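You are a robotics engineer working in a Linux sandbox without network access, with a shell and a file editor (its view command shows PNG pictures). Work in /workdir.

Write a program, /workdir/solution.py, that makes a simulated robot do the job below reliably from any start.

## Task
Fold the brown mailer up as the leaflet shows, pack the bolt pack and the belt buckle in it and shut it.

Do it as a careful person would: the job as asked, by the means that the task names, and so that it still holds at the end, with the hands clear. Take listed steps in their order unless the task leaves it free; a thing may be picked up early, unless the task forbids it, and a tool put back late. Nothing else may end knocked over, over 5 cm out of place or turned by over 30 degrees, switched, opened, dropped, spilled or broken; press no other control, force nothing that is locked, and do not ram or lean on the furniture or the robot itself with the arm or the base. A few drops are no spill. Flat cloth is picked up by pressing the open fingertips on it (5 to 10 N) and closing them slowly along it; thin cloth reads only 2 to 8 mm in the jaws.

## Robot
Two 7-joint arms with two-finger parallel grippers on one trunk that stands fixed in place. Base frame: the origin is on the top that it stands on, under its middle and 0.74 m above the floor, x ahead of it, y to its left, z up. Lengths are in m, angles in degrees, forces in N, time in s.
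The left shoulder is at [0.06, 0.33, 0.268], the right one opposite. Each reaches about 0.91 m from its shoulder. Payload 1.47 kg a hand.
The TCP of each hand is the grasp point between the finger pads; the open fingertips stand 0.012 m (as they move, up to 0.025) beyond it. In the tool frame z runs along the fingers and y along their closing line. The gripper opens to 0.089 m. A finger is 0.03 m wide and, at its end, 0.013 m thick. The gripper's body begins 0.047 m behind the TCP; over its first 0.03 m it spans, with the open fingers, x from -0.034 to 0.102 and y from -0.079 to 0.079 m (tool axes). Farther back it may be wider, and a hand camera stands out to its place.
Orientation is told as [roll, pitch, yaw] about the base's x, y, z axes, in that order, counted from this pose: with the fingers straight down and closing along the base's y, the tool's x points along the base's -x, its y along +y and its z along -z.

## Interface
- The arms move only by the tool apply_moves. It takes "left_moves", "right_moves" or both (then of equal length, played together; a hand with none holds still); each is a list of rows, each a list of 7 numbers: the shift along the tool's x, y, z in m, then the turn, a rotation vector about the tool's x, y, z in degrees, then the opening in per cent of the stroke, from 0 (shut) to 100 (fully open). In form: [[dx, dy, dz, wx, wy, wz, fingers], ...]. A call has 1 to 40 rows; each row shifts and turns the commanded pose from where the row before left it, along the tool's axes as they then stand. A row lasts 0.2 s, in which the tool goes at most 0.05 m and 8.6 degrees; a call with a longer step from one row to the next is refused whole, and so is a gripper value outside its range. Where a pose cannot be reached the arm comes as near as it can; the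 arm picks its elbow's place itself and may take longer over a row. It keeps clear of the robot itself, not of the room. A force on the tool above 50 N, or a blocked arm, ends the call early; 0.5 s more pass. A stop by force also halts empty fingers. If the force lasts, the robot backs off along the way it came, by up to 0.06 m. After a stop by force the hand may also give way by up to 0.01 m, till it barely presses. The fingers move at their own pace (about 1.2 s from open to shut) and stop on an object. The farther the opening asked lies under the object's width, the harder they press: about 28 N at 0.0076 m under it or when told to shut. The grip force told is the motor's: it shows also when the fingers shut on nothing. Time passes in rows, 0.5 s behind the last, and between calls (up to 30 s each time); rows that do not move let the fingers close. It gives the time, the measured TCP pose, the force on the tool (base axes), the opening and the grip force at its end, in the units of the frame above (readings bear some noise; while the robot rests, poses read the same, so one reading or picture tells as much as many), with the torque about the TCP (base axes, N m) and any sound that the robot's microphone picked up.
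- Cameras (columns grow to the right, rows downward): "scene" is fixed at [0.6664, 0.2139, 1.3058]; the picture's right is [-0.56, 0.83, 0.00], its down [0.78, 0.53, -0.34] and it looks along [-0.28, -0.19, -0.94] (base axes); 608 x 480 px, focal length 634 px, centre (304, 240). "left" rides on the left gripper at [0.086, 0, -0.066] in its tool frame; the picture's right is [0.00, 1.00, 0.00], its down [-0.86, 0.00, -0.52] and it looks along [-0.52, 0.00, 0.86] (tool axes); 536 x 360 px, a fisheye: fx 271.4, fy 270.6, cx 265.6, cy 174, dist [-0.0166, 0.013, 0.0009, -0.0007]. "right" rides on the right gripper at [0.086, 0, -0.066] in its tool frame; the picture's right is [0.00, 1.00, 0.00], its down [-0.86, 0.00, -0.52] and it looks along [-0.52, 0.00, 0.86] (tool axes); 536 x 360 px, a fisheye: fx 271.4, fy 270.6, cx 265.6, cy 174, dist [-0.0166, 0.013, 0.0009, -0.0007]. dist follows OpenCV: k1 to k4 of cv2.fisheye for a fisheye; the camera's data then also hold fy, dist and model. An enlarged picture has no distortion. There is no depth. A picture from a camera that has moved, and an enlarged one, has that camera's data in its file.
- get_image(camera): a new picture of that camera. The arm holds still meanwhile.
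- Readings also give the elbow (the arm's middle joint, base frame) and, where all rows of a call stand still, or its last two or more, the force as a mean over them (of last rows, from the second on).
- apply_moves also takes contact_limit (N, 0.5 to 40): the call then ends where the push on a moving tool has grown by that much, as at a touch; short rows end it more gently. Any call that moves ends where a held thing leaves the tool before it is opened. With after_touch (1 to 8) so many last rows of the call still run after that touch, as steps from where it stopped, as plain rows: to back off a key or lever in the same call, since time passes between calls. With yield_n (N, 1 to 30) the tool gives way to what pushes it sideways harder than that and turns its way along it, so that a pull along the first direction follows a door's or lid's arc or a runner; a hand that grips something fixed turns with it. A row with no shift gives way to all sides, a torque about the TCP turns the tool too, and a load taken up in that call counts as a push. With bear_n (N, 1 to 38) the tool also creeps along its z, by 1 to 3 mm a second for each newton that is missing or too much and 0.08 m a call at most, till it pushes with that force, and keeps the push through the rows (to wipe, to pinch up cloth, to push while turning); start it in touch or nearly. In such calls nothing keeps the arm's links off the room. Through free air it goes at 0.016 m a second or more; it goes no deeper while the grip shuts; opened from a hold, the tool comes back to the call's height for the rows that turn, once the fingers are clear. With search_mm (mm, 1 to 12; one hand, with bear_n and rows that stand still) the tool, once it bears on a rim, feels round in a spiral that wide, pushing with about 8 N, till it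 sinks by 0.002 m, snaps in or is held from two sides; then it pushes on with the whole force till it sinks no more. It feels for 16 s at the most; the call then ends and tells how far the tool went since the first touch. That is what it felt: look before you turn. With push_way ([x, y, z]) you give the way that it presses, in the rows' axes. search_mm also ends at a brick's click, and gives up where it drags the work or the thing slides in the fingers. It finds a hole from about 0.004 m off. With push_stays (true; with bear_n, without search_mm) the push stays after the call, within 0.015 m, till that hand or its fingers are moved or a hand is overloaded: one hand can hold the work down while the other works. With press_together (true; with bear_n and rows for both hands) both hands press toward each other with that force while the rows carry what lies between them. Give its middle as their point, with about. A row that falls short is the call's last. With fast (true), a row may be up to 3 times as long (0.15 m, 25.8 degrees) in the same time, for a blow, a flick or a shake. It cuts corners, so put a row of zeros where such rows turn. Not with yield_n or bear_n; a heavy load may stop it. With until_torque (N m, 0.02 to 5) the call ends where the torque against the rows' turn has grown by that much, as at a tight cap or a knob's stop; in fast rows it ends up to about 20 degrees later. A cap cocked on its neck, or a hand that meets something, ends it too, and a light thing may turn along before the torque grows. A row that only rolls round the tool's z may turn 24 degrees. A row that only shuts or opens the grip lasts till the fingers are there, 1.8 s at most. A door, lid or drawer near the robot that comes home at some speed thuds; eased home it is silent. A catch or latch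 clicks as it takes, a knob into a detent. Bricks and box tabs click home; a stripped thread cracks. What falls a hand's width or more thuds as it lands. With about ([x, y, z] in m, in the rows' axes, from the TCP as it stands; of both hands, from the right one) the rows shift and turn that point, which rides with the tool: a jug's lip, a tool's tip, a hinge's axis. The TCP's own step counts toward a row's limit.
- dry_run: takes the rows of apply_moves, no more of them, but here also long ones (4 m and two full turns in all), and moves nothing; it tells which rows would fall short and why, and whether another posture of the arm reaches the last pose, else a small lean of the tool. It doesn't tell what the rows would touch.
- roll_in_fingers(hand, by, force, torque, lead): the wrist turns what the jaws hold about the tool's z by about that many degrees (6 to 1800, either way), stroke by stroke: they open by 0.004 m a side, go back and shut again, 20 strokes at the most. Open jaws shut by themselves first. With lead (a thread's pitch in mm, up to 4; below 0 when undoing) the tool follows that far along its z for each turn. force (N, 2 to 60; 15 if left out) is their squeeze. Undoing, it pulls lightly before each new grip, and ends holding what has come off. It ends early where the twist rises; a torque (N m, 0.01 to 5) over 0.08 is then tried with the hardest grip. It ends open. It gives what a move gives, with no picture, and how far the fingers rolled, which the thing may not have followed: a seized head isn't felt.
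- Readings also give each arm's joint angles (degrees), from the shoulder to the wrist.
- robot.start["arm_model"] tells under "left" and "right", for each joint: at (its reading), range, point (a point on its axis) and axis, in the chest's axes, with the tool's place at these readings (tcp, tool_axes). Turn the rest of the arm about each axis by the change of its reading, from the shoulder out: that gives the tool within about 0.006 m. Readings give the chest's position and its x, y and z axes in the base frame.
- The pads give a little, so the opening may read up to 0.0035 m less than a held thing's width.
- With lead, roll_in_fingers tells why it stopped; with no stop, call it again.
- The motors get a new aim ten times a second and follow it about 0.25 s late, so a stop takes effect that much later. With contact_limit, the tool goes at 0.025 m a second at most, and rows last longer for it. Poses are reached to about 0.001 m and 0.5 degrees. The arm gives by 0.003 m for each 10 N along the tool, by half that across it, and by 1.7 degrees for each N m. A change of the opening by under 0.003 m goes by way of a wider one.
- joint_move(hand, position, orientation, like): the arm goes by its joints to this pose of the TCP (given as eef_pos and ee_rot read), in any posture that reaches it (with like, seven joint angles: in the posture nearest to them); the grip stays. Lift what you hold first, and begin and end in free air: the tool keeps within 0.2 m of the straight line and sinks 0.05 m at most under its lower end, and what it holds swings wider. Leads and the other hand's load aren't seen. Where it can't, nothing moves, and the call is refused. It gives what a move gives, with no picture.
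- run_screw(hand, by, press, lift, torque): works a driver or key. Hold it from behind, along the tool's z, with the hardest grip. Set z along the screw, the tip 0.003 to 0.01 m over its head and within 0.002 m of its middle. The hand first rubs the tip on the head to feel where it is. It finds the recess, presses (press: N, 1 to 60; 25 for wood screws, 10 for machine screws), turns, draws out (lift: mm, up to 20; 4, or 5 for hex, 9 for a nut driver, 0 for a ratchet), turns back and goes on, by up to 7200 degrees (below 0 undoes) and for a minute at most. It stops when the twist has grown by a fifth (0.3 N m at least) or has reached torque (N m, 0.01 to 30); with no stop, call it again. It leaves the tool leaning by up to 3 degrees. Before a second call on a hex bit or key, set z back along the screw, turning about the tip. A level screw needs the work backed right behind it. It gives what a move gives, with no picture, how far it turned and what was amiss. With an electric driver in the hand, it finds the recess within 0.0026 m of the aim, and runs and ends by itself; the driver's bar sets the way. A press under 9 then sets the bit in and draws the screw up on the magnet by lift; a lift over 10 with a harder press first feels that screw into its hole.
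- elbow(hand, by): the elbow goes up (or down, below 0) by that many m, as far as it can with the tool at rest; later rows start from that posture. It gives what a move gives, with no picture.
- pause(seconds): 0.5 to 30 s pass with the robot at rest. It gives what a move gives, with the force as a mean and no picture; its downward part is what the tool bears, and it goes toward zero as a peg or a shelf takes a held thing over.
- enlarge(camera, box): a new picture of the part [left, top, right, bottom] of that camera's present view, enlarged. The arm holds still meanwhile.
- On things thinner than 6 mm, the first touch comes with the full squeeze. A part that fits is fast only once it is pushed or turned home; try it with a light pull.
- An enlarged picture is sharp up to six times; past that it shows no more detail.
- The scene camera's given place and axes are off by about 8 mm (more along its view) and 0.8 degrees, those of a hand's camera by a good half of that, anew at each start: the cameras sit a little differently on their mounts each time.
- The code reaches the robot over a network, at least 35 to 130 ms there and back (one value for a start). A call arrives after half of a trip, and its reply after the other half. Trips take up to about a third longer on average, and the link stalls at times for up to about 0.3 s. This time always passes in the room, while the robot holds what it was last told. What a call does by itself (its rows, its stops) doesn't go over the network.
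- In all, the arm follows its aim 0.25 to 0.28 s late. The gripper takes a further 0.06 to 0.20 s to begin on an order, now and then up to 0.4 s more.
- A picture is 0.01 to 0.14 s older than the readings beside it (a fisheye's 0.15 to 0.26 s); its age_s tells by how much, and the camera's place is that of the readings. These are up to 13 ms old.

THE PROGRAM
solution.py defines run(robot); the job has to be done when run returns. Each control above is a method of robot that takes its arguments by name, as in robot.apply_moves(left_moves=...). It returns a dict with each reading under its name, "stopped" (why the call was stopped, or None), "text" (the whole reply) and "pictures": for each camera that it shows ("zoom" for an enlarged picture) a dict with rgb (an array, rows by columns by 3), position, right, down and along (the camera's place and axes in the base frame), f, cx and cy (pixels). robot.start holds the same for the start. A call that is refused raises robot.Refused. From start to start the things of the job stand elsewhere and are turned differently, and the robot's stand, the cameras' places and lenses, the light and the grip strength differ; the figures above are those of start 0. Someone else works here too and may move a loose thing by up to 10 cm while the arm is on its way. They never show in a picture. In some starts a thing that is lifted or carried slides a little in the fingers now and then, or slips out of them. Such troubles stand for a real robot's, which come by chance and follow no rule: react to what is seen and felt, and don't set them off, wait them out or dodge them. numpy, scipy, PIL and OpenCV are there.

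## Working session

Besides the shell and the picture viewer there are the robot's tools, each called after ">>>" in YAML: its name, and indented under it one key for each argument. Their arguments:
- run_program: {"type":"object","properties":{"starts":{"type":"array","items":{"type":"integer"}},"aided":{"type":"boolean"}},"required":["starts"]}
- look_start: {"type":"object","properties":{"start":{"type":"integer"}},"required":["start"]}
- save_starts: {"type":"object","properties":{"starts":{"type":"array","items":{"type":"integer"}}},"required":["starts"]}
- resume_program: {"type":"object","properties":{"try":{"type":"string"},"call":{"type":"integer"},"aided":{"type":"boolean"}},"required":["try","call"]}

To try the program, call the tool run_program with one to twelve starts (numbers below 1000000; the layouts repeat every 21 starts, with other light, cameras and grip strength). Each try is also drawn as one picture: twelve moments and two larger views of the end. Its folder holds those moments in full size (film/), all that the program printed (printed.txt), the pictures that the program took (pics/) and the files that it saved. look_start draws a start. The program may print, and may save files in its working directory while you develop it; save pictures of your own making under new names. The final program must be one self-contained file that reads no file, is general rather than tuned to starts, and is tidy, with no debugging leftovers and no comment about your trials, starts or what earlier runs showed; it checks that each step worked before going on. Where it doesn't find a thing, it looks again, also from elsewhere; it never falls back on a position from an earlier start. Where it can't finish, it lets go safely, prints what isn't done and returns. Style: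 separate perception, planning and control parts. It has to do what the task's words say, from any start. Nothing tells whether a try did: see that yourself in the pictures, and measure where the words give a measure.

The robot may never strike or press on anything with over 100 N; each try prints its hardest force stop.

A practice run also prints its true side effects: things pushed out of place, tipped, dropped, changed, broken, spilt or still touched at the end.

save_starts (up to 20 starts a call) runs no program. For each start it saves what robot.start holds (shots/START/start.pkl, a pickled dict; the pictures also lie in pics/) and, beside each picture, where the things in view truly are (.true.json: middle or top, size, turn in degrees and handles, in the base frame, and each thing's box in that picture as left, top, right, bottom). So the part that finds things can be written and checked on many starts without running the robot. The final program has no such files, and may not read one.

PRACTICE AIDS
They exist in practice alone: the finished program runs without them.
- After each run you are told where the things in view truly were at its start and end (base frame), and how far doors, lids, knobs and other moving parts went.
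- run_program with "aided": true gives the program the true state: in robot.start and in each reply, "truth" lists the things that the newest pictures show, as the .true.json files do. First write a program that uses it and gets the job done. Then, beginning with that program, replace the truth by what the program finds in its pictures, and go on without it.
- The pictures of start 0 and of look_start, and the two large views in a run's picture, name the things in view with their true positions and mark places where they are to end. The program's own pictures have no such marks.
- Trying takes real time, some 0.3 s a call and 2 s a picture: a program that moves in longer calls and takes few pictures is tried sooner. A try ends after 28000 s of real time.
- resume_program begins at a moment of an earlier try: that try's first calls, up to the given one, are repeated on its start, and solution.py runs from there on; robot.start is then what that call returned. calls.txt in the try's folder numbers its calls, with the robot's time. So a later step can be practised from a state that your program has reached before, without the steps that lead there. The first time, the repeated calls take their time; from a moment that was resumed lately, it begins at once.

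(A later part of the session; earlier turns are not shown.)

```bash
cd /workdir; cat src/e_control.py
```

```text
# ====================================================================== control

class Arms:
    """Moves the arms and keeps the newest readings."""

    def __init__(self, robot, room):
        self.robot, self.room, self.reply = robot, room, robot.start
        self.aim = {}
        for arm in OTHER:
            self.aim[arm] = self.measured(arm)
        self.clicks = 0
        self.begun = {arm: self.joints(arm) for arm in OTHER}      # the posture in which the present stroke began
        self.shunned = {arm: [] for arm in OTHER}                  # such postures from which the arm did not get through

    def note(self, reply):
        self.reply = reply
        self.clicks += sum(line.count('click') for line in reply['text'].splitlines() if 'heard' in line)

    def measured(self, arm):
        R = Rotation.from_euler('xyz', self.reply[arm + '_ee_rot'], degrees=True).as_matrix() @ FINGERS_DOWN
        width = self.aim[arm].width if arm in self.aim else self.opening(arm)
        return Hand(self.reply[arm + '_eef_pos'], R, width)

    def joints(self, arm):
        return np.array(self.reply[arm + '_joint angles'], float)

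    def opening(self, arm):
        return float(np.clip(self.reply[arm + '_gripper_width'], 0, STROKE))

    def force(self, arm):
        return np.array(self.reply[arm + '_ft_force'], float)

    def rows(self, arm, path):
        rows = []
        for last, hand in zip([self.aim[arm]] + path, path):
            spin = np.degrees(Rotation.from_matrix(last.R.T @ hand.R).as_rotvec())
            rows.append([float(x) for x in (*last.R.T @ (hand.p - last.p), *spin, min(100, 100 * hand.width / STROKE))])
        return {arm + '_moves': rows}

    def gets_through(self, arm, stroke, other_stays=True):
        """Asks the robot itself, and moves nothing."""
        text = self.robot.dry_run(**self.rows(arm, whole(stroke)))['text']
        return 'fall short' not in text or 'other arm' in text and not other_stays

    def move(self, arm, path, step=.012, swing=5, carrying=False, **options):
        """Takes the hand along the path. Tells whether a touch, where one was asked for, ended the move.

        Card may slide out of the fingers, unless the hand is carrying."""
        hands = between([self.aim[arm]] + list(path), step, swing)
        while hands:
            batch, hands = hands[:40], hands[40:]
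            self.note(self.robot.apply_moves(**self.rows(arm, batch), **options))
            self.aim[arm] = batch[-1]
            stopped = self.reply['stopped'] or ''
            short = 'out of reach' in self.reply['text']
            if stopped or short:
                self.aim[arm] = self.measured(arm)
            if short or 'blocked' in stopped:
                self.shunned[arm].append(self.begun[arm])
            if 'changed by as much' in stopped:
                return True
            if 'left the tool' in stopped and not carrying:
                row = re.search(r'row (\d+)', stopped)
                hands = between([self.aim[arm]] + batch[int(row[1]) - 1 if row else -1:] + hands, step, swing)
            elif stopped or short:
                raise Trouble(f'the {arm} arm did not get through: {stopped or "it fell short"}')
        return False

    def reach(self, arm, path, limit=5.):
        """Takes the hand along a path that should be free, and stops if it meets something."""
        if self.move(arm, path, step=.005, contact_limit=limit):
            raise Trouble(f'the {arm} hand has met something in its way')

    def grip(self, arm, width):
        if abs(width - self.aim[arm].width) > .001:
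            self.move(arm, [self.aim[arm].opened(width)])

    def postures(self, arm, paths, other, at, margin):
        """Yields the index of a path and a posture to begin it in, the most comfortable first."""
        for score, index, first in best_postures(self.room, arm, paths, self.joints(arm), other, at):
            if score > margin and (len(paths[index]) == 1 or all(np.abs(first - bad).max() > 20 for bad in self.shunned[arm])):
                yield index, first

    def prepare(self, arm, *strokes, either_way=False, at=AT_WORK, margin=.004, aside=-np.inf, clear_of=None):
        """Brings the hand to the start of one of the strokes, in a posture that suits all of it, and gives that stroke.

        With either_way, the hand may also be turned by half a turn about the fingers. The whole arm starts at least
        `aside` out on its own side, and clear of the other arm as it stands or, with clear_of, as it is going to."""
        if self.in_work(arm):
            self.withdraw(arm)
        if either_way:
            strokes += tuple({name: [hand.flipped() for hand in path] for name, path in s.items()} for s in strokes)
        paths, other = [whole(stroke) for stroke in strokes], self.joints(OTHER[arm])
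        found = self.postures(arm, paths, other if clear_of is None else clear_of, at, margin)
        for index, first in islice((way for way in found if outwards(arm, way[1]) > aside), 6):
            if self.go_to(arm, first, paths[index][0]):
                if len(paths[index]) == 1 or self.gets_through(arm, strokes[index], other_stays=False):
                    return strokes[index]
                self.shunned[arm].append(first)
        raise NoWay(f'the {arm} arm finds no way to its work')

    def prepare_past(self, arm, strokes, at, margin):
        """Like prepare, but the other arm first goes to where it leaves the most room."""
        paths, other = [whole(stroke) for stroke in strokes], OTHER[arm]
        for index, first in islice(self.postures(arm, paths, None, at, margin), 1):
            places = [[hand] for place in parking(other, 0.) for hand in (place, place.flipped())]
            parked = [q for _, _, q in best_postures(self.room, other, places, self.joints(other), first, IN_AIR) if outwards(other, q) > .13]
            if parked and comfort(self.room, arm, follow(arm, first, paths[index])[0], parked[0], at)[0] > margin:
                self.park(other, first)
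                return self.prepare(arm, *strokes, at=at, margin=margin)
        raise NoWay(f'the {arm} arm does not reach its work')

    def park(self, arm, clear_of=None):
        """Takes the arm out of the other's way."""
        places = parking(arm, self.aim[arm].width)
        if clear_of is not None or min(np.linalg.norm(place.p - self.aim[arm].p) for place in places) > .02:
            self.prepare(arm, *(dict(park=[place]) for place in places), either_way=True, at=IN_AIR, aside=.13, clear_of=clear_of)

    def go_to(self, arm, posture, hand):
        """Takes the arm round all obstacles to the posture that has its hand at `hand`. Tells whether there was a way."""
        way = route(self.room, arm, self.joints(arm), posture, self.joints(OTHER[arm]))
        if not way:
            return False
        try:
            for waypoint in way[:-1]:
                self.swing(arm, waypoint)
            self.swing(arm, posture, hand)
        except self.robot.Refused:
            return False
        self.begun[arm] = posture
        self.grip(arm, hand.width)
        return True

    def swing(self, arm, posture, hand=None):
        """Goes to the posture by the joints, with the hand just at `hand` if that is given. A stopped arm goes back."""
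        def go(posture, hand=None):
            (p,), (R,) = tool_pose(arm, posture) if hand is None else ([hand.p], [hand.R])
            self.note(self.robot.joint_move(hand=arm, position=p.tolist(), orientation=roll_pitch_yaw(R), like=posture.tolist()))
            self.aim[arm] = self.measured(arm) if self.reply['stopped'] else Hand(p, R, self.aim[arm].width)
            return self.reply['stopped']
        before = self.joints(arm)
        stopped = go(posture, hand)
        if stopped:
            go(before)
            raise Trouble(f'the {arm} arm was stopped on its way: {stopped}')

    def wait(self, seconds):
        self.note(self.robot.pause(seconds=seconds))

    def feel(self, arm, what, low, high):
        """Checks by the opening that the shut fingers hold what they should."""
        if self.opening(arm) > high:
            self.wait(1)
        if not low < self.opening(arm) < high:
            raise Trouble(f'the {arm} hand has not got {what}')

    def in_work(self, arm):
        return self.room.depth_in_work(self.aim[arm].p) > .008

    def withdraw(self, arm):
        """Opens the fingers and draws the hand out of the work, backwards or else upwards."""
        self.grip(arm, min(STROKE, max(self.opening(arm) + .012, .035)))
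        back = -self.aim[arm].R[:, 2]
        for way in (back, UP, unit(UP + U), unit(back + UP)):
            try:
                self.move(arm, [self.aim[arm].shifted(.08 * way)], step=.008)
            except (Trouble, self.robot.Refused) as trouble:
                print(trouble)
            if not self.in_work(arm):
                return
        raise Trouble(f'the {arm} hand does not come free')


class Eyes:
    """Takes the hands' cameras to where they see things."""

    def __init__(self, arms):
        self.arms, self.mounts = arms, {arm: np.zeros(6) for arm in OTHER}

    def picture(self, arm):
        self.arms.wait(.5)
        data = self.arms.robot.get_image(camera=arm)['pictures'][arm]
        return Picture(data, self.mounts[arm], robot_spheres(self.arms.reply))

    def pictures(self, arm, target, bearings, distance, rolls=(0, 180, 90, -90)):
        """Pictures of the target, from each of the bearings that the arm can reach."""
        for azimuth, elevation in bearings:
            views = [view_stroke(np.array(target), azimuth, elevation, distance, roll, self.arms.aim[arm].width) for roll in rolls]
            try:
                self.arms.prepare(arm, *views, at=IN_AIR, margin=.015)
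                yield self.picture(arm)
            except NoWay:
                continue

    def calibrate(self, arm, mailer):
        """Finds the flat blank, and from several views of it how the camera truly sits on the hand. Gives the pictures."""
        views = ((-.11, (0, -30)), (0, (-100, -140, -70)), (.11, (0, -30)), (0, (100, 50)))
        for elevations in ((73, 60), (56, 66)):
            pictures = []
            for y, azimuths in views:
                bearings = [(handedness(arm) * a, e) for e in elevations for a in azimuths]
                pictures += islice(self.pictures(arm, (.22, handedness(arm) * y, 0), bearings, .38, rolls=(0,)), 1)
            self.mounts[arm][:] = 0
            if len(pictures) > 1:
                search(mailer, pictures, np.arange(.06, .38, .016), np.arange(-.26, .27, .016), range(0, 360, 9))
                if fit(mailer, pictures, mount=self.mounts[arm]) > .6:
                    return pictures
        raise Trouble('the flat blank is not found')

    def find_mailer(self, mailer, azimuth, folds):
        target = mailer.frame.to_base((0, .03, .02))
        bearings = [(azimuth + a, e) for a, e in ((0, 62), (30, 66), (-30, 66), (0, 48), (70, 70), (-70, 70))]
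        if not any(locate_mailer(mailer, picture, folds) for picture in self.pictures('right', target, bearings, .36)):
            raise Trouble('the mailer is not found')

    def find_item(self, item, box, middles):
        """Looks for the item round each of these places, with the arm of that side."""
        for middle in middles:
            arm = 'left' if middle[1] > box.y + .05 else 'right'
            away = np.degrees(np.arctan2(middle[1] - SHOULDER[arm][1], middle[0] - SHOULDER[arm][0]))
            bearings = [(away + a, e) for a, e in ((0, 73), (60, 73), (-60, 73), (0, 55), (90, 55), (-90, 55))]
            self.arms.park(OTHER[arm])
            for picture in islice(self.pictures(arm, (*middle[:2], 0), bearings, .32), 2):
                if locate_item(item, picture, middle, .16, box):
                    return
        raise Trouble(f'the {item.name} is not found')
```

```bash
cd /workdir; cat src/f_job.py
```

```text
# ====================================================================== the job

class Job:
    """The steps of the job. The left hand holds the mailer and the right hand folds it."""

    def __init__(self, robot):
        self.arms = Arms(robot, Room())
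        self.eyes = Eyes(self.arms)
        self.mailer, self.items = Mailer(), [bolt_pack(), belt_buckle()]
        self.shift, self.bulge = 0., (0, 0)
        self.side = 0          # the side of the mailer that faces the right arm, once it is at a work place
        self.clicks_before = {}    # for each side wall that has been begun
        self.hold = None       # while the left hand holds the front wall: its pose for an angle of that wall

    @property
    def room(self):
        return self.arms.room

    @property
    def box(self):
        return self.mailer.frame

    def steps(self):
        """Each step: its name, the folds to look at again before another try, the method and its arguments."""
        pack, buckle = self.items
        return [('measuring the table', None, self.measure_table),
                ('looking round', None, self.survey),
                ('folding the front wall', None, self.raise_front_wall),
                ('folding the back wall', ['back', 'lid'], self.raise_back_wall),
                ('folding the first ears', [], self.fold_ears, 1),
                ('setting the back wall upright', ['back', 'lid'], self.tilt_lid, True),
                ('locking the first side wall', [], self.roll_wall, 1),
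                ('laying the lid back', ['lid'], self.tilt_lid, False),
                ('turning the mailer round', None, self.turn_round, 1),
                ('folding the second ears', [], self.fold_ears, -1),
                ('locking the second side wall', [], self.roll_wall, -1),
                ('folding the tuck flap', ['lid', 'tuck'], self.fold_tuck, -1),
                ('folding the first wing', ['lid', ('wing', -1)], self.fold_wing, -1, False),
                ('turning the mailer back', None, self.turn_round, -1),
                ('packing the bolt pack', [], self.pack, pack, .03),
                ('packing the belt buckle', [], self.pack, buckle, -.031),
                ('folding the second wing', ['lid', ('wing', 1)], self.fold_wing, 1, True),
                ('shutting the lid', ['lid', 'tuck'], self.shut)]

    # ------------------------------------------------------------------ helpers

    def right(self, stroke, *names, **options):
        for name in names:
            self.arms.move('right', stroke[name], **options)

    def pinch(self, stroke, what):
        """Goes the stroke's approach and shuts the right hand on a single layer of card."""
        self.right(stroke, 'approach')
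        self.arms.grip('right', 0)
        self.arms.feel('right', what, .0015, .006)

    def mind(self):
        """Has the arms keep clear of the mailer as it stands now."""
        placed = self.mailer.placements()
        self.room.work = [('tray', self.box.axes, self.box.origin, ((-.145, -.07, -1), (.145, .07, .07)))]
        self.room.work += [('lid', *placed[i], self.mailer.slabs[i].bounds) for i in self.mailer.branch('lid')]

    def look(self, *folds):
        """Sees where the mailer is, and how the named folds stand."""
        self.mind()
        azimuth = self.box.yaw + {1: -20, -1: 200}[self.side] if self.side else -45
        self.eyes.find_mailer(self.mailer, azimuth, folds)
        self.mind()

    def check(self, folds):
        """`folds` gives the angle that each fold should have now and the least that will do."""
        for key, (angle, _) in folds.items():
            self.mailer[key] = angle
        self.look(*folds)
        for key, (_, least) in folds.items():
            if self.mailer[key] < least:
                raise Trouble(f'the {key if isinstance(key, str) else key[0]} panel stands at {self.mailer[key]:.0f} degrees')

    def take_hold(self, side, **grip):
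        """Has the left hand hold the mailer by its front wall, upright, at the work place for this side.

        Where the left hand cannot fetch the mailer, the right hand brings it."""
        goal = work_place(self.room, side, self.shift)
        for _ in range(7):
            by = wrap(goal.yaw - self.box.yaw)
            there = np.linalg.norm(goal.origin - self.box.origin) < (.02 if self.hold else .01) and abs(by) < (7 if self.hold else 4)
            if self.hold and self.hold.keywords == grip and there and self.arms.opening('left') > .0015:
                return
            if self.hold:
                self.let_go()
                self.look('front')
                continue
            frames = [self.box] + ([] if there else slide(self.box, goal, by, (0, 0) if self.side else self.bulge))
            frames, angle = [frame.mirrored(side) for frame in frames], min(self.mailer['front'], 86)
            self.arms.park('right')
            try:
                arm, stroke = 'left', self.arms.prepare('left', carry_stroke(frames, angle, grip), margin=.005 if there else .012)
            except NoWay:
                self.arms.park('left')
                arm, stroke = 'right', self.arms.prepare('right', carry_stroke(frames, angle, dict(u=.035, lean=0)), either_way=True)
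            try:
                self.arms.reach(arm, stroke['approach'])
                self.arms.grip(arm, 0)
                self.arms.feel(arm, 'the front wall', .0015, .006)
                self.arms.move(arm, stroke['carry'], step=.02, carrying=True)
                self.mailer.put(frames[-1])
                self.mailer['front'], self.side = 90, side
                if arm == 'left':
                    self.hold = partial(holder, frames[-1], **grip)
                else:
                    self.arms.move(arm, stroke['leave'], step=.02)
                    self.mailer['front'] = angle
            except Trouble as trouble:
                print(trouble)
                self.arms.withdraw(arm)
                self.arms.park(arm)
            self.look('front')
        raise Trouble('the mailer does not come to its work place')

    def recover(self):
        """After trouble, sets down what a hand carries and takes the hands out of the work; the holding hand stays."""
        for arm in ('right',) if self.hold else ('right', 'left'):
            hand = self.arms.aim[arm]
            if hand.width == 0 and self.arms.opening(arm) > .035:
                with suppress(Trouble):
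                    self.arms.move(arm, [hand.shifted((.025 - hand.p[2]) * UP)], step=.005, contact_limit=4.)
                self.arms.withdraw(arm)
            elif self.room.gaps(arm, self.arms.joints(arm), None).min() < .015:
                self.arms.withdraw(arm)

    def let_go(self):
        if self.hold:
            hold, self.hold = self.hold, None
            self.arms.move('left', [hold(87)])
            self.arms.grip('left', .056)
            self.mailer['front'] = 90 if self.mailer.fixed else 65
            self.arms.move('left', [self.arms.aim['left'].backed(.08)], step=.02)
            self.arms.park('left')

    # ------------------------------------------------------------------ steps

    def measure_table(self):
        """Measures the right camera and the table, which tells where the shelf is. Till then the left arm keeps still."""
        pictures = list(islice(self.eyes.pictures('right', (.2, .22, 0), [(-90, 45), (-110, 45), (-70, 40), (-90, 32)], .52), 1))
        pictures += self.eyes.calibrate('right', self.mailer)
        self.arms.room = Room(table_edge(pictures, 0, np.arange(-.4, .36, .004)), table_edge(pictures, 1, np.arange(.12, .3, .002)))

    def survey(self):
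        """Measures the left camera and finds the things to be packed."""
        self.arms.park('right')
        self.eyes.calibrate('left', self.mailer)
        for item, first in zip(self.items, (-1, 1)):
            self.eyes.find_item(item, self.box, [(.2, first * y) for y in (.31, -.31, 0)])
        self.arms.park('left')

    def drag(self):
        goal = pinch_place(self.room, self.box)
        for u in (-.125, .125, 0) if abs(wrap(goal.yaw - self.box.yaw)) > 8 else (0, -.125):
            try:
                stroke = self.arms.prepare('right', drag_stroke(self.room, self.box, goal, u), either_way=True, margin=.012)
                break
            except NoWay:
                continue
        else:
            raise NoWay('the right arm does not reach the blank')
        self.right(stroke, 'approach', step=.02)
        if self.arms.move('right', [self.arms.aim['right'].shifted(-.012 * UP)], step=.003, contact_limit=2.):
            sink = self.arms.aim['right'].p - stroke['drag'][0].p - .002 * UP
            self.arms.move('right', [hand.shifted(sink) for hand in stroke['drag']], step=.008, swing=4)
            self.mailer.put(stroke_end(self.box, stroke['drag']))
        self.arms.move('right', [self.arms.aim['right'].backed(.1)], step=.02)

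    def reach_front_wall(self):
        """Draws the blank forward and round till a finger can get under its front wall. Gives the stroke that folds it."""
        for _ in range(10):
            self.look('front')
            angle = self.mailer['front']
            if self.box.to_base(on_front_wall(.06, 0, .036))[0] > self.room.front + .02 or angle > 25:
                try:
                    strokes = [front_wall_stroke(self.box, skew - self.box.yaw, angle) for skew in (42, 50, 58)]
                    return self.arms.prepare('right', *strokes, margin=.02)
                except NoWay:
                    pass
            self.drag()
        raise Trouble('the blank does not follow the fingers')

    def raise_front_wall(self):
        stroke = self.reach_front_wall()
        self.pinch(stroke, 'the front wall')
        self.right(stroke, 'fold', 'ease', 'leave')
        self.check({'front': (72, 50)})
        self.shift, self.bulge = way_round(self.room, self.box, self.items)

    def raise_back_wall(self):
        self.take_hold(1, lean=4)
        stroke = self.arms.prepare('right', back_wall_stroke(self.box, *self.lid_angles()))
        self.pinch(stroke, 'the wing')
        self.right(stroke, 'lift')
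        self.arms.move('left', [self.hold(85), self.hold(80)])
        self.right(stroke, 'fold')
        self.arms.wait(10)
        self.right(stroke, 'ease', 'leave')
        self.arms.move('left', [self.hold(85), self.hold(90)])
        self.mailer['lid'] = -38
        self.check({'back': (84, 70), 'lid': (-38, -90)})

    def fold_ears(self, side):
        self.take_hold(side)
        box = self.box.mirrored(side)
        for out in (-1, 1):
            stroke = self.arms.prepare('right', ear_stroke(box, out))
            self.right(stroke, 'approach', 'fold')
            self.arms.wait(10)
            self.right(stroke, 'leave')
        self.check({('front ear', side): (88, 55), ('back ear', side): (88, 55)})

    def tilt_lid(self, upright):
        """A lid that leans back draws the back wall with it, whose ear then stands too high for the first side wall."""
        self.take_hold(1)
        stroke = self.arms.prepare('right', lid_tilt_stroke(self.box, *self.lid_angles(), upright))
        self.pinch(stroke, 'the wing')
        self.right(stroke, 'fold')
        self.arms.wait(.5 if upright else 8)
        self.right(stroke, 'ease', 'leave')
        self.check({'back': (84, 78), 'lid': (0, -20)} if upright else {'lid': (-38, -90)})

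    def roll_wall(self, side):
        self.take_hold(side)
        stroke = self.arms.prepare('right', side_wall_stroke(self.box.mirrored(side), side in self.clicks_before))
        clicks = self.clicks_before.setdefault(side, self.arms.clicks)
        self.mailer['outer', side], self.mailer['top', side], self.mailer['inner', side] = 55, 60, 40
        self.right(stroke, 'approach', 'lift')
        for _ in range(3):
            self.right(stroke, 'crease', step=.004)
            self.arms.wait(4)
            self.right(stroke, 'ease', 'roll', step=.006)
            if self.arms.opening('right') < .039 and self.arms.force('right')[2] < 9:
                break
            self.arms.move('right', stroke['roll'][::-1] + stroke['ease'][-1:], step=.006)
        else:
            raise Trouble('the side wall does not roll in')
        self.right(stroke, 'squeeze', step=.002)
        self.arms.feel('right', 'the rolled side wall', .006, .013)
        self.right(stroke, 'draw', step=.002)
        self.right(stroke, 'release')
        firm_presses = 0
        for shift in (0, 0, .002, -.002):
            press, leave = ([hand.shifted(self.box.axes @ (side * shift, 0, 0)) for hand in stroke[name]] for name in ('press', 'leave'))
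            self.arms.move('right', press, step=.004)
            firm_presses += self.arms.force('right')[2] > 15
            self.arms.move('right', leave)
            if firm_presses == 2:
                break
        if self.arms.clicks < clicks + 2:
            raise Trouble('the tabs of the side wall have not clicked')
        self.mailer.fix({(name, side): 90 for name in ('outer', 'top', 'inner', 'front ear', 'back ear')} | {'front': 90, 'back': 85})
        self.look()

    def turn_round(self, side):
        """Turns the mailer by a finished side wall, the lid passing outside, till the other side is at hand."""
        self.let_go()
        self.look()
        goal = work_place(self.room, -side, self.shift)
        goal = Frame(max(goal.x, .26), goal.y, goal.yaw)
        frames = slide(self.box, goal, -side * ((side * (self.box.yaw - goal.yaw) + 90) % 360 - 90))
        stroke = self.arms.prepare('right', turn_stroke(self.box.mirrored(side), frames), either_way=True)
        self.arms.reach('right', stroke['approach'])
        self.arms.grip('right', 0)
        self.arms.feel('right', 'the side wall', .006, .014)
        self.right(stroke, 'carry', step=.02, swing=7, carrying=True)
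        self.right(stroke, 'leave')
        self.mailer.put(goal)
        self.side = -side
        self.look()

    def lid_angles(self):
        return self.mailer['back'], self.mailer['back'] + self.mailer['lid']

    def fold_tuck(self, side):
        stroke = self.arms.prepare('right', tuck_stroke(self.box.mirrored(side), *self.lid_angles()))
        self.pinch(stroke, 'the tuck flap')
        self.right(stroke, 'fold')
        self.arms.wait(3)
        self.right(stroke, 'ease', 'leave')
        self.check({'tuck': (62, 40)})

    def fold_wing(self, side, last):
        """Folds a wing of the lid so that it stays. After the last one, the lid is tipped forwards."""
        self.take_hold(side, **(dict(reach=.036) if last else {}))
        box = self.box.mirrored(side)
        if self.mailer['wing', side] < 25:
            stroke = self.arms.prepare('right', wing_bend_stroke(box, *self.lid_angles()))
            self.pinch(stroke, 'the wing')
            self.right(stroke, 'fold', 'ease', 'leave')
        stroke = self.arms.prepare('right', wing_squeeze_stroke(box, *self.lid_angles(), last))
        self.right(stroke, 'approach', 'sweep', 'squeeze')
        self.arms.feel('right', 'the wing on the lid', .005, .014)
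        if last:
            self.let_go()
            self.right(stroke, 'lower')
            self.mailer['lid'] = 33
        self.arms.wait(10)
        self.right(stroke, 'leave')
        self.check({'lid': (self.mailer['lid'], -90), ('wing', side): (103, 80)})

    def pack(self, item, u):
        """Lays the item across the mailer's floor at u. One that lies awkwardly is first brought into easy reach."""
        others = [other for other in self.items if other is not item]
        for _ in range(6):
            self.eyes.find_item(item, self.box, [item.frame.origin, self.box.origin, (.2, -.31), (.2, .31)])
            outline = self.box.from_base(item.rim()[:, 0])
            if (outline.min(0)[:2] > (u - .045, -.058)).all() and (outline.max(0)[:2] < (u + .045, .064)).all():
                return
            for arm, stroke, pick in self.hover(item, self.box.to_base((u, 0, 0)), free_spots(self.room, self.box, item, others)):
                seen = item.frame
                if not locate_item(item, self.eyes.picture(arm), seen.origin, .03, self.box) or abs(wrap(item.frame.yaw - seen.yaw)) > 12:
                    raise Trouble(f'the {item.name} is no longer where it was')
                if self.arms.gets_through(arm, stroke | pick()):
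                    self.carry(item, arm, stroke | pick())
                    break
            else:
                self.shove(item, others)
            self.look()
        raise Trouble(f'the {item.name} does not come to lie in the mailer')

    def hover(self, item, place, spots):
        """Brings a hand over the item in one way after another, each with a stroke to its place or else to a free spot."""
        arms = sorted(OTHER, key=lambda arm: -abs(SHOULDER[arm][1] - item.frame.y))
        plans = [(arm, 0, way, True) for way in (1, -1) for arm in arms]
        plans += [(arm, lean, way, False) for lean in (0, 20, -20, 35, -35, 50, -50) for arm in arms for way in (1, -1)]
        for margin in (.015, .006):
            for arm, lean, way, packed in list(plans):
                pick, at = pick_stroke(item, lean, way), AT_PACKING if packed or item.level else AT_TABLE
                if max(best_postures(self.room, arm, [whole(pick)], self.arms.joints(arm), None, at), key=itemgetter(0), default=[0])[0] < margin:
                    continue
                goals = [[Frame(*place[:2], self.box.yaw - 90 * way)]] if packed else \
                        [[Frame(*spot, item.frame.yaw + spin) for spin in (0, 60, -60, 120, -120)] for spot in spots]
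                for group in goals:
                    strokes = [pick | rest for goal in group for rest in place_strokes(item, lean, way, self.box, goal, packed)]
                    try:
                        stroke = self.arms.prepare_past(arm, strokes, at, margin)
                    except NoWay:
                        continue
                    plans.remove((arm, lean, way, packed))
                    yield arm, stroke, partial(pick_stroke, item, lean, way)
                    break

    def shove(self, item, others):
        for strokes in shove_strokes(self.room, self.box, item, others):
            for arm in OTHER:
                try:
                    stroke = self.arms.prepare_past(arm, strokes, AT_TABLE, .006)
                except NoWay:
                    continue
                if self.arms.gets_through(arm, stroke):
                    down, push, leave = (stroke[name][0].p for name in ('down', 'push', 'leave'))
                    self.arms.move(arm, stroke['down'], step=.005, contact_limit=4.)
                    self.arms.move(arm, [self.arms.aim[arm].shifted(push - down)], step=.005, contact_limit=10.)
                    self.arms.move(arm, [self.arms.aim[arm].shifted(leave - push)])
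                    item.values[:2] += .7 * (push - down)[:2]
                    return self.arms.park(arm)
        raise NoWay(f'the {item.name} is out of reach')

    def carry(self, item, arm, stroke):
        """Picks the item up and takes it to the goal. If something is in the way there, it is put back."""
        held = f'the {item.name}', item.size[1] - .007, item.size[1] + .004
        self.arms.move(arm, stroke['approach'], step=.02)
        self.arms.reach(arm, stroke['down'], 8.)
        self.arms.grip(arm, 0)
        self.arms.feel(arm, *held)
        self.arms.move(arm, stroke['lift'] + stroke['carry'], step=.02, swing=7, carrying=True)
        self.arms.feel(arm, *held)
        self.arms.move(arm, stroke['lower'], step=.004, contact_limit=4.)
        if self.arms.aim[arm].p[2] > stroke['lower'][0].p[2] + .02:
            self.arms.move(arm, stroke['carry'][::-1] + stroke['lift'], step=.02, swing=7)
            self.arms.move(arm, [stroke['down'][0].opened(0.)], step=.004, contact_limit=4.)
            self.arms.grip(arm, stroke['down'][0].width)
            self.arms.move(arm, stroke['approach'][::-1])
            return
        above = (self.arms.aim[arm].p[2] - stroke['lower'][0].p[2]) * UP
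        self.arms.move(arm, [hand.shifted(above) for hand in stroke['settle']], step=.003)
        self.arms.grip(arm, stroke['leave'][0].width)
        self.arms.move(arm, stroke['leave'][1:])
        item.put(stroke_end(item.frame, stroke['down'] + stroke['settle']))
        self.arms.park(arm)

    def shut(self):
        stop = self.arms.prepare('left', backstop_stroke(self.box), either_way=True)
        self.arms.move('left', stop['approach'])
        stroke = self.arms.prepare('right', shut_stroke(self.box), either_way=True)
        self.right(stroke, 'approach')
        self.right(stroke, 'lead', 'press', step=.004, swing=3)
        self.right(stroke, 'leave')
        self.arms.move('left', stop['leave'])
        self.mailer.fix({('wing', 1): 90, ('wing', -1): 90, 'back': 89})
        self.mailer['lid'] = 90
        self.mind()
        self.arms.park('left')
        self.check({'lid': (89, 84), 'tuck': (92, 80)})
        self.arms.park('right')


def run(robot):
    job = Job(robot)
    steps = job.steps()
    failures = 0
    while steps and failures < 4:
        name, folds, step, *arguments = steps[0]
        try:
            if failures:
                job.recover()
                if folds is not None:
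                    job.look(*folds)
            step(*arguments)
            steps, failures = steps[1:], 0
        except (Trouble, robot.Refused) as trouble:
            print(f'Trouble in {name}: {trouble}')
            failures += 1
    if steps:
        for way_out in (job.recover, job.let_go):
            try:
                way_out()
            except (Trouble, robot.Refused) as trouble:
                print(f'Trouble in letting go: {trouble}')
        print('Not done: ' + ', '.join(name for name, *_ in steps) + '.')
    else:
        print('The mailer is folded, packed and shut.')
```

```bash
cd /workdir; cat dev/hook.py dev/dbg.py dev/e0.py dev/mk.sh dev/pk.py; ls runs/055_start56 | head -40; sed -n 1,40p runs/055_start56/log.txt | cut -c1-260
```

```text
import pickle, sys
NP = [0]; JOB = []
def true_pose(r):
    """Pose of the mailer from all pivots that ride with the floor."""
    m = truth(r, 'brown mailer')
    return np.array([*m['centre'][:2], m['yaw']]) if m else None
def _picture(self, arm):
    self.arms.wait(.5)
    reply = self.arms.robot.get_image(camera=arm); data = reply['pictures'][arm]; NP[0] += 1
    job = JOB[0]; self.last = reply
    pickle.dump(dict(arm=arm, data=data, reading={k: v for k, v in self.arms.reply.items() if k not in ('pictures', 'truth')}, truth=reply.get('truth', []),
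                     mount=self.mounts[arm].copy(), mailer=job.mailer.values.copy(), items=[(i.values.copy(), i.level) for i in job.items],
                     who=[sys._getframe(k).f_code.co_name for k in range(1, 6)]), open('p%02d.pkl' % NP[0], 'wb'))
    return Picture(data, self.mounts[arm], robot_spheres(self.arms.reply))
Eyes.picture = _picture
_init = Job.__init__
def _job(self, robot): _init(self, robot); JOB.append(self)
Job.__init__ = _job
def _wrap(cls, name, after):
    f = getattr(cls, name)
    def g(self, *a, **k):
        try: out = f(self, *a, **k)
        except BaseException as e:
            after(self, a, k, e); raise
        after(self, a, k, out); return out
    setattr(cls, name, g)
def _caller(n=3):
    f = sys._getframe(n); names = []
    while f and len(names) < 2:
        if f.f_code.co_name not in ('g', 'right', 'grip', '<genexpr>'): names.append(f.f_code.co_name)
        f = f.f_back
    return '<'.join(names)
NC = [0]; LAST = ['']
def _note(self, a, k, out):
    r = self.reply; NC[0] += 1
    if r['stopped']: trace('   STOP', r['stopped'][:160])
    for l in r['text'].splitlines():
        if 'heard' in l: trace('   ', l[:100])
_wrap(Arms, 'note', _note)
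def _changes(r):
    now = dict(w.split('=') for w in state(r).split() if '=' in w); old = LAST[0] or {}
    if not now: return ''
    LAST[0] = {**old, **now}; m = truth(r, 'brown mailer')
    things = ''
    for n in ('bolt pack', 'belt buckle'):
        t = truth(r, n)
        if t and LAST[0].get(n) != t['centre']: LAST[0][n] = t['centre']; things += f"{n[5:]}{t['centre']}y{t['yaw']:.0f}t{t['tilt']} "
    return things + (f"M{m['centre'][0]:.3f},{m['centre'][1]:.3f},{m['yaw']:.0f}" + (f" tilt{m['tilt']}" if m['tilt'] else '') if m else '') + ' ' + ' '.join(f'{k}={v}' for k, v in now.items() if abs(float(v) - float(old.get(k, 0))) > 1)
def _move(self, a, k, out):
    arm = a[0]; r = self.reply
    trace('  t%.0f %s %s %s F%s w%.4f %s %s' % (r['t'], arm[0], _caller(), sys._getframe(2).f_locals.get('name', '') if sys._getframe(2).f_code.co_name == 'right' else '', np.round(self.force(arm)).astype(int), self.opening(arm), _changes(r), out if out else ''))
_wrap(Arms, 'move', _move)
def _prepare(self, a, k, out):
    trace('  t%.0f %s prepare %s' % (self.reply['t'], a[0][0], _caller()), out if isinstance(out, BaseException) else np.round(self.joints(a[0])).astype(int))
_wrap(Arms, 'prepare', _prepare)
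KEY = lambda k: SHORT({'front': 'front wall', 'back': 'back wall', 'tuck': 'tuck flap'}.get(k, k)) if isinstance(k, str) else ('r' if k[1] > 0 else 'l') + SHORT({'outer': 'outer wall', 'top': 'wall top', 'inner': 'inner wall', 'wing': 'lid wing'}.get(k[0], k[0]))
def _found(self, a, k, out):
    M = a[0] if isinstance(a[0], Mailer) else a[1]; r = self.last; T = true_pose(r); tr = {SHORT(t['name']): t['now'] for t in r.get('truth', []) if 'now' in t and 'mailer' in t['name']}
    trace(' SEEN p%02d' % NP[0], M.values[:3].round(4), 'err', None if T is None else np.r_[(M.values[:2] - T[:2]) * 1000, wrap(M.values[2] - T[2])].round(1),
          ' '.join('%s=%.0f/%s' % (KEY(k), M[k], '%.0f' % tr[KEY(k)] if KEY(k) in tr else '?') for k in PANELS if k != 'floor' and (M[k] or abs(tr.get(KEY(k), 0)) > 2)), out if isinstance(out, BaseException) else '')
_wrap(Eyes, 'find_mailer', _found); _wrap(Eyes, 'calibrate', _found)
def _item(self, a, k, out):
    it = a[0]; t = truth(self.last, it.name)
    trace(' SEEN p%02d' % NP[0], it.name, it.values.round(4), it.level, 'err', t and np.r_[(it.values[:2] - t['centre'][:2]) * 1000, wrap(it.values[2] - t['yaw'])].round(1), out or '')
_wrap(Eyes, 'find_item', _item)
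_fit = fit
def fit(body, pictures, folds=(), mount=None):
    q = _fit(body, pictures, folds, mount); trace('   fit p%02d %s %.2f' % (NP[0], body.name, q), '' if mount is None else (mount * 1000).round(1)); return q
_steps = Job.steps; STOP = [99]; FIRST = [0]
def steps(self):
    def logged(i, name, step):
        def f(*a):
            trace('STEP %d %s t%.0f' % (i, name, self.arms.reply['t']), 'room %.3f %.3f' % (self.room.front, self.room.end) if i == 1 else '')
            pickle.dump(dict(t=self.arms.reply['t'], fixed=[self.mailer.keys.index(k) for k in self.mailer.fixed], mailer=self.mailer.values, items=[(it.values, it.level) for it in self.items], room=(self.room.front, self.room.end), mounts=self.eyes.mounts,
                             shift=self.shift, bulge=self.bulge, side=self.side, aim={h: (a.p, a.R, a.width) for h, a in self.arms.aim.items()},
                             hold=self.hold and (self.hold.args[0].__dict__, self.hold.keywords)), open('s%02d_%d.pkl' % (i, self.arms.reply['t']), 'wb'))
            try: step(*a)
            except BaseException as e: trace('TROUBLE', repr(e)); raise
        return f
    return [(name, folds, logged(i, name, step), *a) for i, (name, folds, step, *a) in enumerate(_steps(self))][FIRST[0]:STOP[0]]
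Job.steps = steps
def _restore(self, robot):
    _job(self, robot)
    t = robot.start.get('t', 0)
    if t < 1: return
    s = min(STATES, key=lambda s: abs(s['t'] - t) + 50 * np.linalg.norm(np.subtract(s['aim']['right'][0], robot.start['right_eef_pos'])))
    trace('RESUMED at', t, 'state', s['t'], s['step'])
    self.mailer.values[:] = s['mailer']; self.mailer.fixed = {self.mailer.keys[i] for i in s['fixed']} if 'fixed' in s else {k for k in PANELS if self.mailer[k] == 90 and k != 'front'}
    for it, (v, l) in zip(self.items, s['items']): it.values[:] = v; it.level = l
    self.arms.room = Room(*s['room'])
    for h in OTHER:
        self.eyes.mounts[h][:] = s['mounts'][h]; p, R, w = s['aim'][h]; self.arms.aim[h] = Hand(p, np.array(R), w)
    self.shift, self.bulge, self.side = s['shift'], s['bulge'], s['side']
    if s['hold']:
        f, kw = s['hold']; self.hold = partial(holder, Frame(f['x'], f['y'], f['yaw'], f['side']), **kw)
    self.mind(); FIRST[0] = s['step']; self.eyes.last = robot.start
Job.__init__ = _restore
def _through(self, arm, stroke, other_stays=True):
    text = self.robot.dry_run(**self.rows(arm, whole(stroke)))['text']
    if 'short' in text: trace('   DRY', len(whole(stroke)), np.round(self.joints(arm)), text[:260])
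    return 'fall short' not in text or 'other arm' in text and not other_stays
_move0 = Arms.move
def _predicting(self, arm, path, *a, **k):
    q0, aim = self.joints(arm), self.aim[arm]
    try: return _move0(self, arm, path, *a, **k)
    finally:
        q = self.joints(arm); T = follow(arm, q0, [aim] + list(path))[0][:, 0]
        if np.linalg.norm(self.aim[arm].p - path[-1].p) < .001 and np.abs(T[-1] - q).max() > 8 or self.reply['stopped'] and 'blocked' in self.reply['stopped']:
            trace('   DEV', np.round(q0), np.round(T[-1]), np.round(q), 'J4max %.0f' % T[:, 3].max())
        g = self.room.gaps(arm, q, None)[:8].min()
        if g < .012: trace('   NEAR %.3f' % g, np.round(q))
Arms.move = _predicting
Arms.gets_through = _through
def _short(self, a, k, out):
    for l in self.reply['text'].splitlines():
        if 'out of reach' in l: trace('   SHORT', l[:200])
_wrap(Arms, 'note', _short)


LOG = open('log.txt', 'w')
np.set_printoptions(precision=4, suppress=True, linewidth=200)
def trace(*a):
    print(*a, file=LOG, flush=True)
def truth(r, name):
    for t in r.get('truth', []):
        if t['name'] == name: return t
SHORT = lambda n: ''.join(w[0] for w in n.replace('brown mailer ', '').split())
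def state(r):
    m = truth(r, 'brown mailer')
    return 't%.0f ' % r.get('t', 0) + (f"M{m['centre']} y{m['yaw']:.0f} t{m['tilt']} " if m else '') + ' '.join(f"{SHORT(t['name'])}={t['now']:.0f}" for t in sorted(r.get('truth', []), key=lambda t: t['name']) if 'now' in t and abs(t['now']) > 0.9 and 'mailer' in t['name'])
def true_frame(r):
    m = truth(r, 'brown mailer'); return Frame(*m['centre'][:2], m['yaw'])
CAM = {}
def zoom(robot, X, rad):
    if not CAM: CAM.update(robot.start['pictures']['scene'] if 'scene' in robot.start.get('pictures', {}) else robot.get_image(camera='scene')['pictures']['scene'])
    p = CAM; d = np.array(X) - p['position']; z = d @ p['along']
    c = np.array([p['cx'] + p['f'] * (d @ p['right']) / z, p['cy'] + p['f'] * (d @ p['down']) / z]); h = min(239, rad * p['f'] / np.linalg.norm(d)); w = h * 608 / 480
    c = np.clip(c, [w, h], [608 - w, 480 - h])
    return robot.enlarge(camera='scene', box=[int(c[0] - w), int(c[1] - h), int(c[0] + w), int(c[1] + h)])
Room.gap = lambda *a, **k: Room.gaps(*a, **k).min(0)

#!/bin/bash
cd /workdir; cat src/[a-f]_*.py dev/dbg.py dev/states.py dev/hook.py dev/$1.py > solution.py
exec(open('/workdir/dev/off.py').read()); exec(open('/workdir/dev/viz.py').read())
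def load(run):
    return [pickle.load(open(f,'rb')) for f in sorted(glob.glob(f'/workdir/runs/{run}/p[0-9]*.pkl'))]
def pic(d,mount=None): return Picture(d['data'],d['mount'] if mount is None else mount,robot_spheres(d['reading']))
def fine_pose(things):
    """Mailer pose from the pivots and centres that ride with the floor (flat panels only)."""
    K={'front wall':((0,-.0565),(0,-.0879)),'back wall':((0,.0565),(0,.0879))}
    for s,n in((1,'right'),(-1,'left')): K.update({n+' outer wall':((s*.0933,0),(s*.1248,0)),n+' wall top':(None,(s*.1596,0)),n+' inner wall':(None,(s*.1945,0))})
    A=[];B=[]
    for t in things:
        n=t['name'].replace('brown mailer ','')
        if t['name']=='brown mailer': A.append((0,0)); B.append(t['centre'][:2])
        if n in K:
            if K[n][0]: A.append(K[n][0]); B.append(t['pivot'][:2])
            if abs(t['now'])<2 and t['centre'][2]<.004: A.append(K[n][1]); B.append(t['centre'][:2])
    if len(A)<3: return np.full(3,np.nan)
    A=np.array(A)@[1,1j]; B=np.array(B)@[1,1j]; z=((B-B.mean())*(A-A.mean()).conj()).sum(); z/=abs(z); c=B.mean()-z*A.mean()
    return np.array([c.real,c.imag,np.degrees(np.angle(z))])
def err(v,T): e=v[:3]-T; return np.array([*(e[:2]*1000),wrap(e[2])]).round(2)
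calls.txt
film
film.png
log.txt
p01.pkl
p02.pkl
p03.pkl
p04.pkl
p05.pkl
p06.pkl
p07.pkl
p08.pkl
p09.pkl
p10.pkl
p11.pkl
p12.pkl
p13.pkl
p14.pkl
p15.pkl
p16.pkl
p17.pkl
p18.pkl
p19.pkl
p20.pkl
p21.pkl
p22.pkl
p23.pkl
p24.pkl
p25.pkl
p26.pkl
p27.pkl
p28.pkl
p29.pkl
p30.pkl
p31.pkl
p32.pkl
p33.pkl
p34.pkl
p35.pkl
p36.pkl
STEP 0 measuring the table t0 
  t2 r prepare pictures<measure_table [  77  -58  -45  151    8   58 -147]
  t8 r prepare pictures<calibrate [ 26 -41  17 139  11  81  38]
  t11 r prepare pictures<calibrate [ -4 -46  47 129  32  87 131]
  t15 r prepare pictures<calibrate [ 12   0  55 106   0  74  67]
  t19 r prepare pictures<calibrate [ 34 -20  28 123   9  75 -42]
   fit p05 mailer 0.76 [ 1.8 -1.4  0.1 -1.4 -1.2 -5.4]
 SEEN p05 [ 0.2168  0.0619 70.9157] err [ 0.8 -0.1 -0.1]  
STEP 1 looking round t20 room 0.369 0.541
  t25 r prepare park<survey [ -4 -16  -1 128   0  68  -4]
   STOP stopped (left hand): the force on the tool passed its limit at 53 N (the readings are from after the stop); the commanded pose is now the measured one
  t43 l prepare pictures<calibrate the left arm was stopped on its way: stopped (left hand): the force on the tool passed its limit at 53 N (the readings are from after the stop); the commanded pose is now the measured one
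 SEEN p05 [ 0.2168  0.0619 70.9157] err [ 0.8 -0.1 -0.1]  the left arm was stopped on its way: stopped (left hand): the force on the tool passed its limit at 53 N (the readings are from after the stop); the commanded pose is now the measured one
TROUBLE Trouble('the left arm was stopped on its way: stopped (left hand): the force on the tool passed its limit at 53 N (the readings are from after the stop); the commanded pose is now the measured one')
STEP 1 looking round t43 room 0.369 0.541
  t70 l prepare pictures<calibrate [ -7 -53  37 137  29  90  18]
  t75 l prepare pictures<calibrate [ -4 -46  48 129  32  87 131]
  t79 l prepare pictures<calibrate [ 12   0  55 106   0  75  67]
  t83 l prepare pictures<calibrate [ 34 -21  28 124  10  75 -42]
   fit p09 mailer 0.81 [ 1.1  3.5  9.1 -3.3 -9.2  5. ]
 SEEN p09 [ 0.2173  0.0611 70.9126] err [ 1.3 -0.9 -0.1]  
  t91 l prepare park<find_item [ -4 -16   0 128   0  68  -4]
  t94 r prepare pictures<find_item [  16  -36  -28  146   -4   87 -100]
   fit p10 bolt pack 1.00 
 SEEN p10 bolt pack [  0.1292  -0.2109 285.7365] 0.0 err [ 0.2  0.1 -0.3] 
  t98 r prepare park<find_item [  6 -16  -9 128  -3  68  -2]
  t102 l prepare pictures<find_item [  16  -36  -29  145   -4   88 -100]
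   fit p11 belt buckle 0.86 
 SEEN p11 belt buckle [ 0.2639  0.3763 86.7064] 0.0 err [ 0.9  0.3 -0.3] 
  t107 l prepare park<survey [  7 -17 -10 128  -3  68  -2]
STEP 2 folding the front wall t107 
  t109 r prepare pictures<find_mailer [  1 -53  28 154  56  79 -35]
   fit p12 mailer 0.92 
   fit p12 mailer 0.92 
   fit p12 mailer 0.92 
 SEEN p12 [ 0.2167  0.0621 70.9613] err [ 0.7  0.1 -0. ] fw=1/0 
  t112 r prepare drag<reach_front_wall [  7 -49  60 156  46  64 -41]
  t115 r _predicting<drag  F[0 0 0] w0.0890  
   DEV [  7. -49.  60. 156.  46.  64. -41.] [-11. -31.  90. 159.  60.  37. -46.] [ 16.  -7.  55. 164.  16.  21. -15.] J4max 159
   STOP stopped in row 4 (right hand): the force on the tool changed by as much as was asked; the commanded pose now lies on the row's line, as far along as the tool go
```

```bash
cd /workdir; sed -n 1,32p runs/055_start56/calls.txt | cut -c1-420; cat dev/off.py | cut -c1-220; cat dev/viz.py | cut -c1-220; ls runs/055_start56/film
```

```text
1 1.8 s joint_move
2 2.9 s pause
3 3.0 s get_image
4 7.5 s joint_move
5 8.6 s pause
6 8.7 s get_image
7 11.4 s joint_move
8 12.5 s pause
9 12.6 s get_image
10 14.7 s joint_move
11 15.8 s pause
12 15.9 s get_image
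13 18.9 s joint_move
14 20.0 s pause
15 20.1 s get_image
16 25.1 s joint_move
17 33.0 s joint_move
18 35.6 s joint_move
19 38.1 s joint_move
20 40.9 s joint_move
21 43.3 s joint_move
22 55.8 s joint_move
23 57.8 s joint_move
24 60.5 s joint_move
25 62.9 s joint_move
26 65.6 s joint_move
27 68.4 s joint_move
28 70.2 s joint_move
29 71.3 s pause
30 71.4 s get_image
31 75.3 s joint_move
32 76.4 s pause
# offline helpers
import sys,pickle,json,glob,os
os.chdir('/tmp')
for f in sorted(glob.glob('/workdir/src/[a-f]_*.py'))+['/workdir/dev/dbg.py']: exec(compile(open(f).read(),f,'exec'))
trace=print
CORNER={0:(.37,.49),1:(.32,.39),3:(.32,.39),6:(.32,.39),5:(.37,.39),10:(.37,.39),**{k:(.37,.44) for k in(2,4,7,8,18)},**{k:(.37,.49) for k in(13,15,16)},**{k:(.37,.54) for k in(9,11,12,14,17,19,20)}}
def start(s):
    r=pickle.load(open(f'/workdir/shots/{s}/start.pkl','rb')); T={}
    for f in glob.glob(f'/workdir/shots/{s}/pics/*.true.json')+glob.glob(f'/workdir/shots/{(s+21)%42}/pics/*.true.json'):
        for t in json.load(open(f))['things']: T.setdefault(t['name'],t)
    r['truth']=list(T.values()); return r
def why(room,arm,path,now,other):
    b=best_postures(room,arm,[path],now,other,AT_WORK)
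    if not b:
        seeds=np.random.default_rng(0).uniform(JOINT_LOW,JOINT_HIGH,(100,7))
        print('unreachable at',[i for i,h in enumerate(path) if not solve(arm,h,seeds,40)[1].any()],'of',len(path)); return
    for c,p,q in b[:1]:
        T=follow(arm,q,path)[0][:,0]; C=spheres(arm,T); out={}
        for i,box in enumerate(room.fixed): out['fix%d'%i]=np.where(LINK>=2,box_gap(C,*box)-RADIUS,1)
        near=(LINK>=3)&(LINK<7); out['table']=np.where(near,box_gap(C,*room.table)-RADIUS,1)
        out['handtable']=np.where((LINK==7)&~FINGER,box_gap(C,(-1,-2,-.04),(room.front,room.end,-.008))-RADIUS,1)
        for i,(n,ax,o,box) in enumerate(room.work): out['work%d'%i]=np.where(near,box_gap((C-o)@ax,*box)-RADIUS,1)
        d=lambda a,ra,b,rb:(np.linalg.norm(a[:,:,None]-b[:,None],axis=-1)-ra[:,None]-rb).min(2)
        out['self']=np.where(LINK>=5,d(C,RADIUS,C[:,LINK<=2],RADIUS[LINK<=2]),1); m=(LINK==3)|(LINK==4); out['self2']=np.where(LINK==7,d(C,RADIUS,C[:,m],RADIUS[m]),1)
        if other is not None: out['other']=np.where(LINK>=2,d(C,RADIUS,spheres(OTHER[arm],other),RADIUS),1)
        print('  why %.3f'%c,np.round(T[0]),np.round(T[-1]),'J6min %.0f J4 %.0f-%.0f lim %.0f'%(np.abs(T[:,5]).min(),T[:,3].min(),T[:,3].max(),np.minimum(T-JOINT_LOW,JOINT_HIGH-T).min()),' '.join('%s=%.3f@%d/%d:s%d'%(k,v
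WHY=False
_prep=Arms.prepare
def prep(s,arm,path,*a,**k):
    try: return _prep(s,arm,path,*a,**k)
    except Trouble:
        if WHY: why(s.room,arm,sum(path.values(),[]),s.joints(arm),s.joints(OTHER[arm]))
        raise
Arms.prepare=prep
from PIL import Image,ImageDraw
def overlay(p,rgb,bodies,k=1.5,crop=None,label=''):
    im=cv2.resize((rgb*(.55+.45*p.maps['clear'][...,None])).astype(np.uint8),None,fx=k,fy=k,interpolation=cv2.INTER_CUBIC)
    for b in bodies:
        idx,n,e,f=match_edges(b,p,3); q=p.project(b.rim()[idx,0]); ok=f&(np.abs(((e-q)*n).sum(1))<1.5)
        for a,o in zip(q,ok): cv2.circle(im,tuple(np.round(((a+.5)*k-.5)*16).astype(int)),14,(0,255,0) if o else (255,0,0),-1,cv2.LINE_AA,4)
    I=Image.fromarray(im)
    if crop: I=I.crop([int(c*k) for c in crop])
    ImageDraw.Draw(I).text((4,4),label,fill=(255,255,0)); return I
def sheet(L,cols):
    w,h=L[0].size; out=Image.new('RGB',(w*cols,h*-(-len(L)//cols)))
    for i,I in enumerate(L): out.paste(I,(i%cols*w,i//cols*h))
    out.save('/workdir/pics/a.png')
00_0s.png
01_38s.png
02_75s.png
03_107s.png
04_154s.png
05_220s.png
06_310s.png
07_430s.png
08_597s.png
09_702s.png
10_824s.png
11_955s.png
```

```bash
cd /workdir; grep -n -B12 -A8 "54 N" runs/055_start42/log.txt | cut -c1-230 | head -50; grep -n "joint_move" runs/055_start42/calls.txt | awk -F'[ =]' '{print}' | sed -n 1,80p | cut -c1-330 | grep -E "t(=| )?(20[0-9]|21[0-9]|22[0-9])" | head
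```

```text
95- SEEN p17 [  0.2906  -0.053  -60.0918] err [-0.4 -2.  -0.1] fw=90/90 bw=79/80 l=-35/-37 lbe=0/-15 
96-STEP 4 folding the first ears t197 
97-  t199 l _predicting<let_go  F[-1  0 -1] w0.0029 M0.290,-0.050,-60 fw=87 l=-37 
98-  t201 l _predicting<let_go  F[1 0 1] w0.0556 M0.296,-0.048,-61 fw=66 
99-  t202 l _predicting<let_go  F[ 0  0 -1] w0.0556 M0.296,-0.048,-61  
100-  t209 l prepare park<let_go [-55 -23  43 126  17  72 -19]
101-  t210 r prepare pictures<find_mailer [ -70   62  108  120  -25   84 -142]
102-   fit p18 mailer 0.84 
103-   fit p18 mailer 0.84 
104-   fit p18 mailer 0.84 
105- SEEN p18 [  0.2963  -0.0491 -60.5835] err [ 0.3 -1.1  0.4] fw=66/66 bw=78/79 l=-35/-37 rbe=0/-15 lbe=0/-15 
106-  t212 r prepare park<take_hold [ -88   51  118  122  -43   88 -135]
107:   STOP stopped (left hand): the force on the tool passed its limit at 54 N (the readings are from after the stop); the commanded pose is now the measured one
108-   STOP stopped (left hand): the held thing left the tool; the commanded pose is now the measured one
109:  t219 l prepare take_hold<fold_ears the left arm was stopped on its way: stopped (left hand): the force on the tool passed its limit at 54 N (the readings are from after the stop); the commanded pose is now the measured one
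110:TROUBLE Trouble('the left arm was stopped on its way: stopped (left hand): the force on the tool passed its limit at 54 N (the readings are from after the stop); the commanded pose is now the measured one')
111-  t221 r prepare pictures<find_mailer [ -69   62  107  120  -25   84 -141]
112-   fit p19 mailer 0.00 
113-   fit p19 mailer 0.00 
114-   fit p19 mailer 0.00 
115-   fit p19 mailer 0.00 
116-   fit p19 mailer 0.00 
117-   fit p19 mailer 0.00 
118-  t225 r prepare pictures<find_mailer [-73  47  96 118  -7  78 -98]
```

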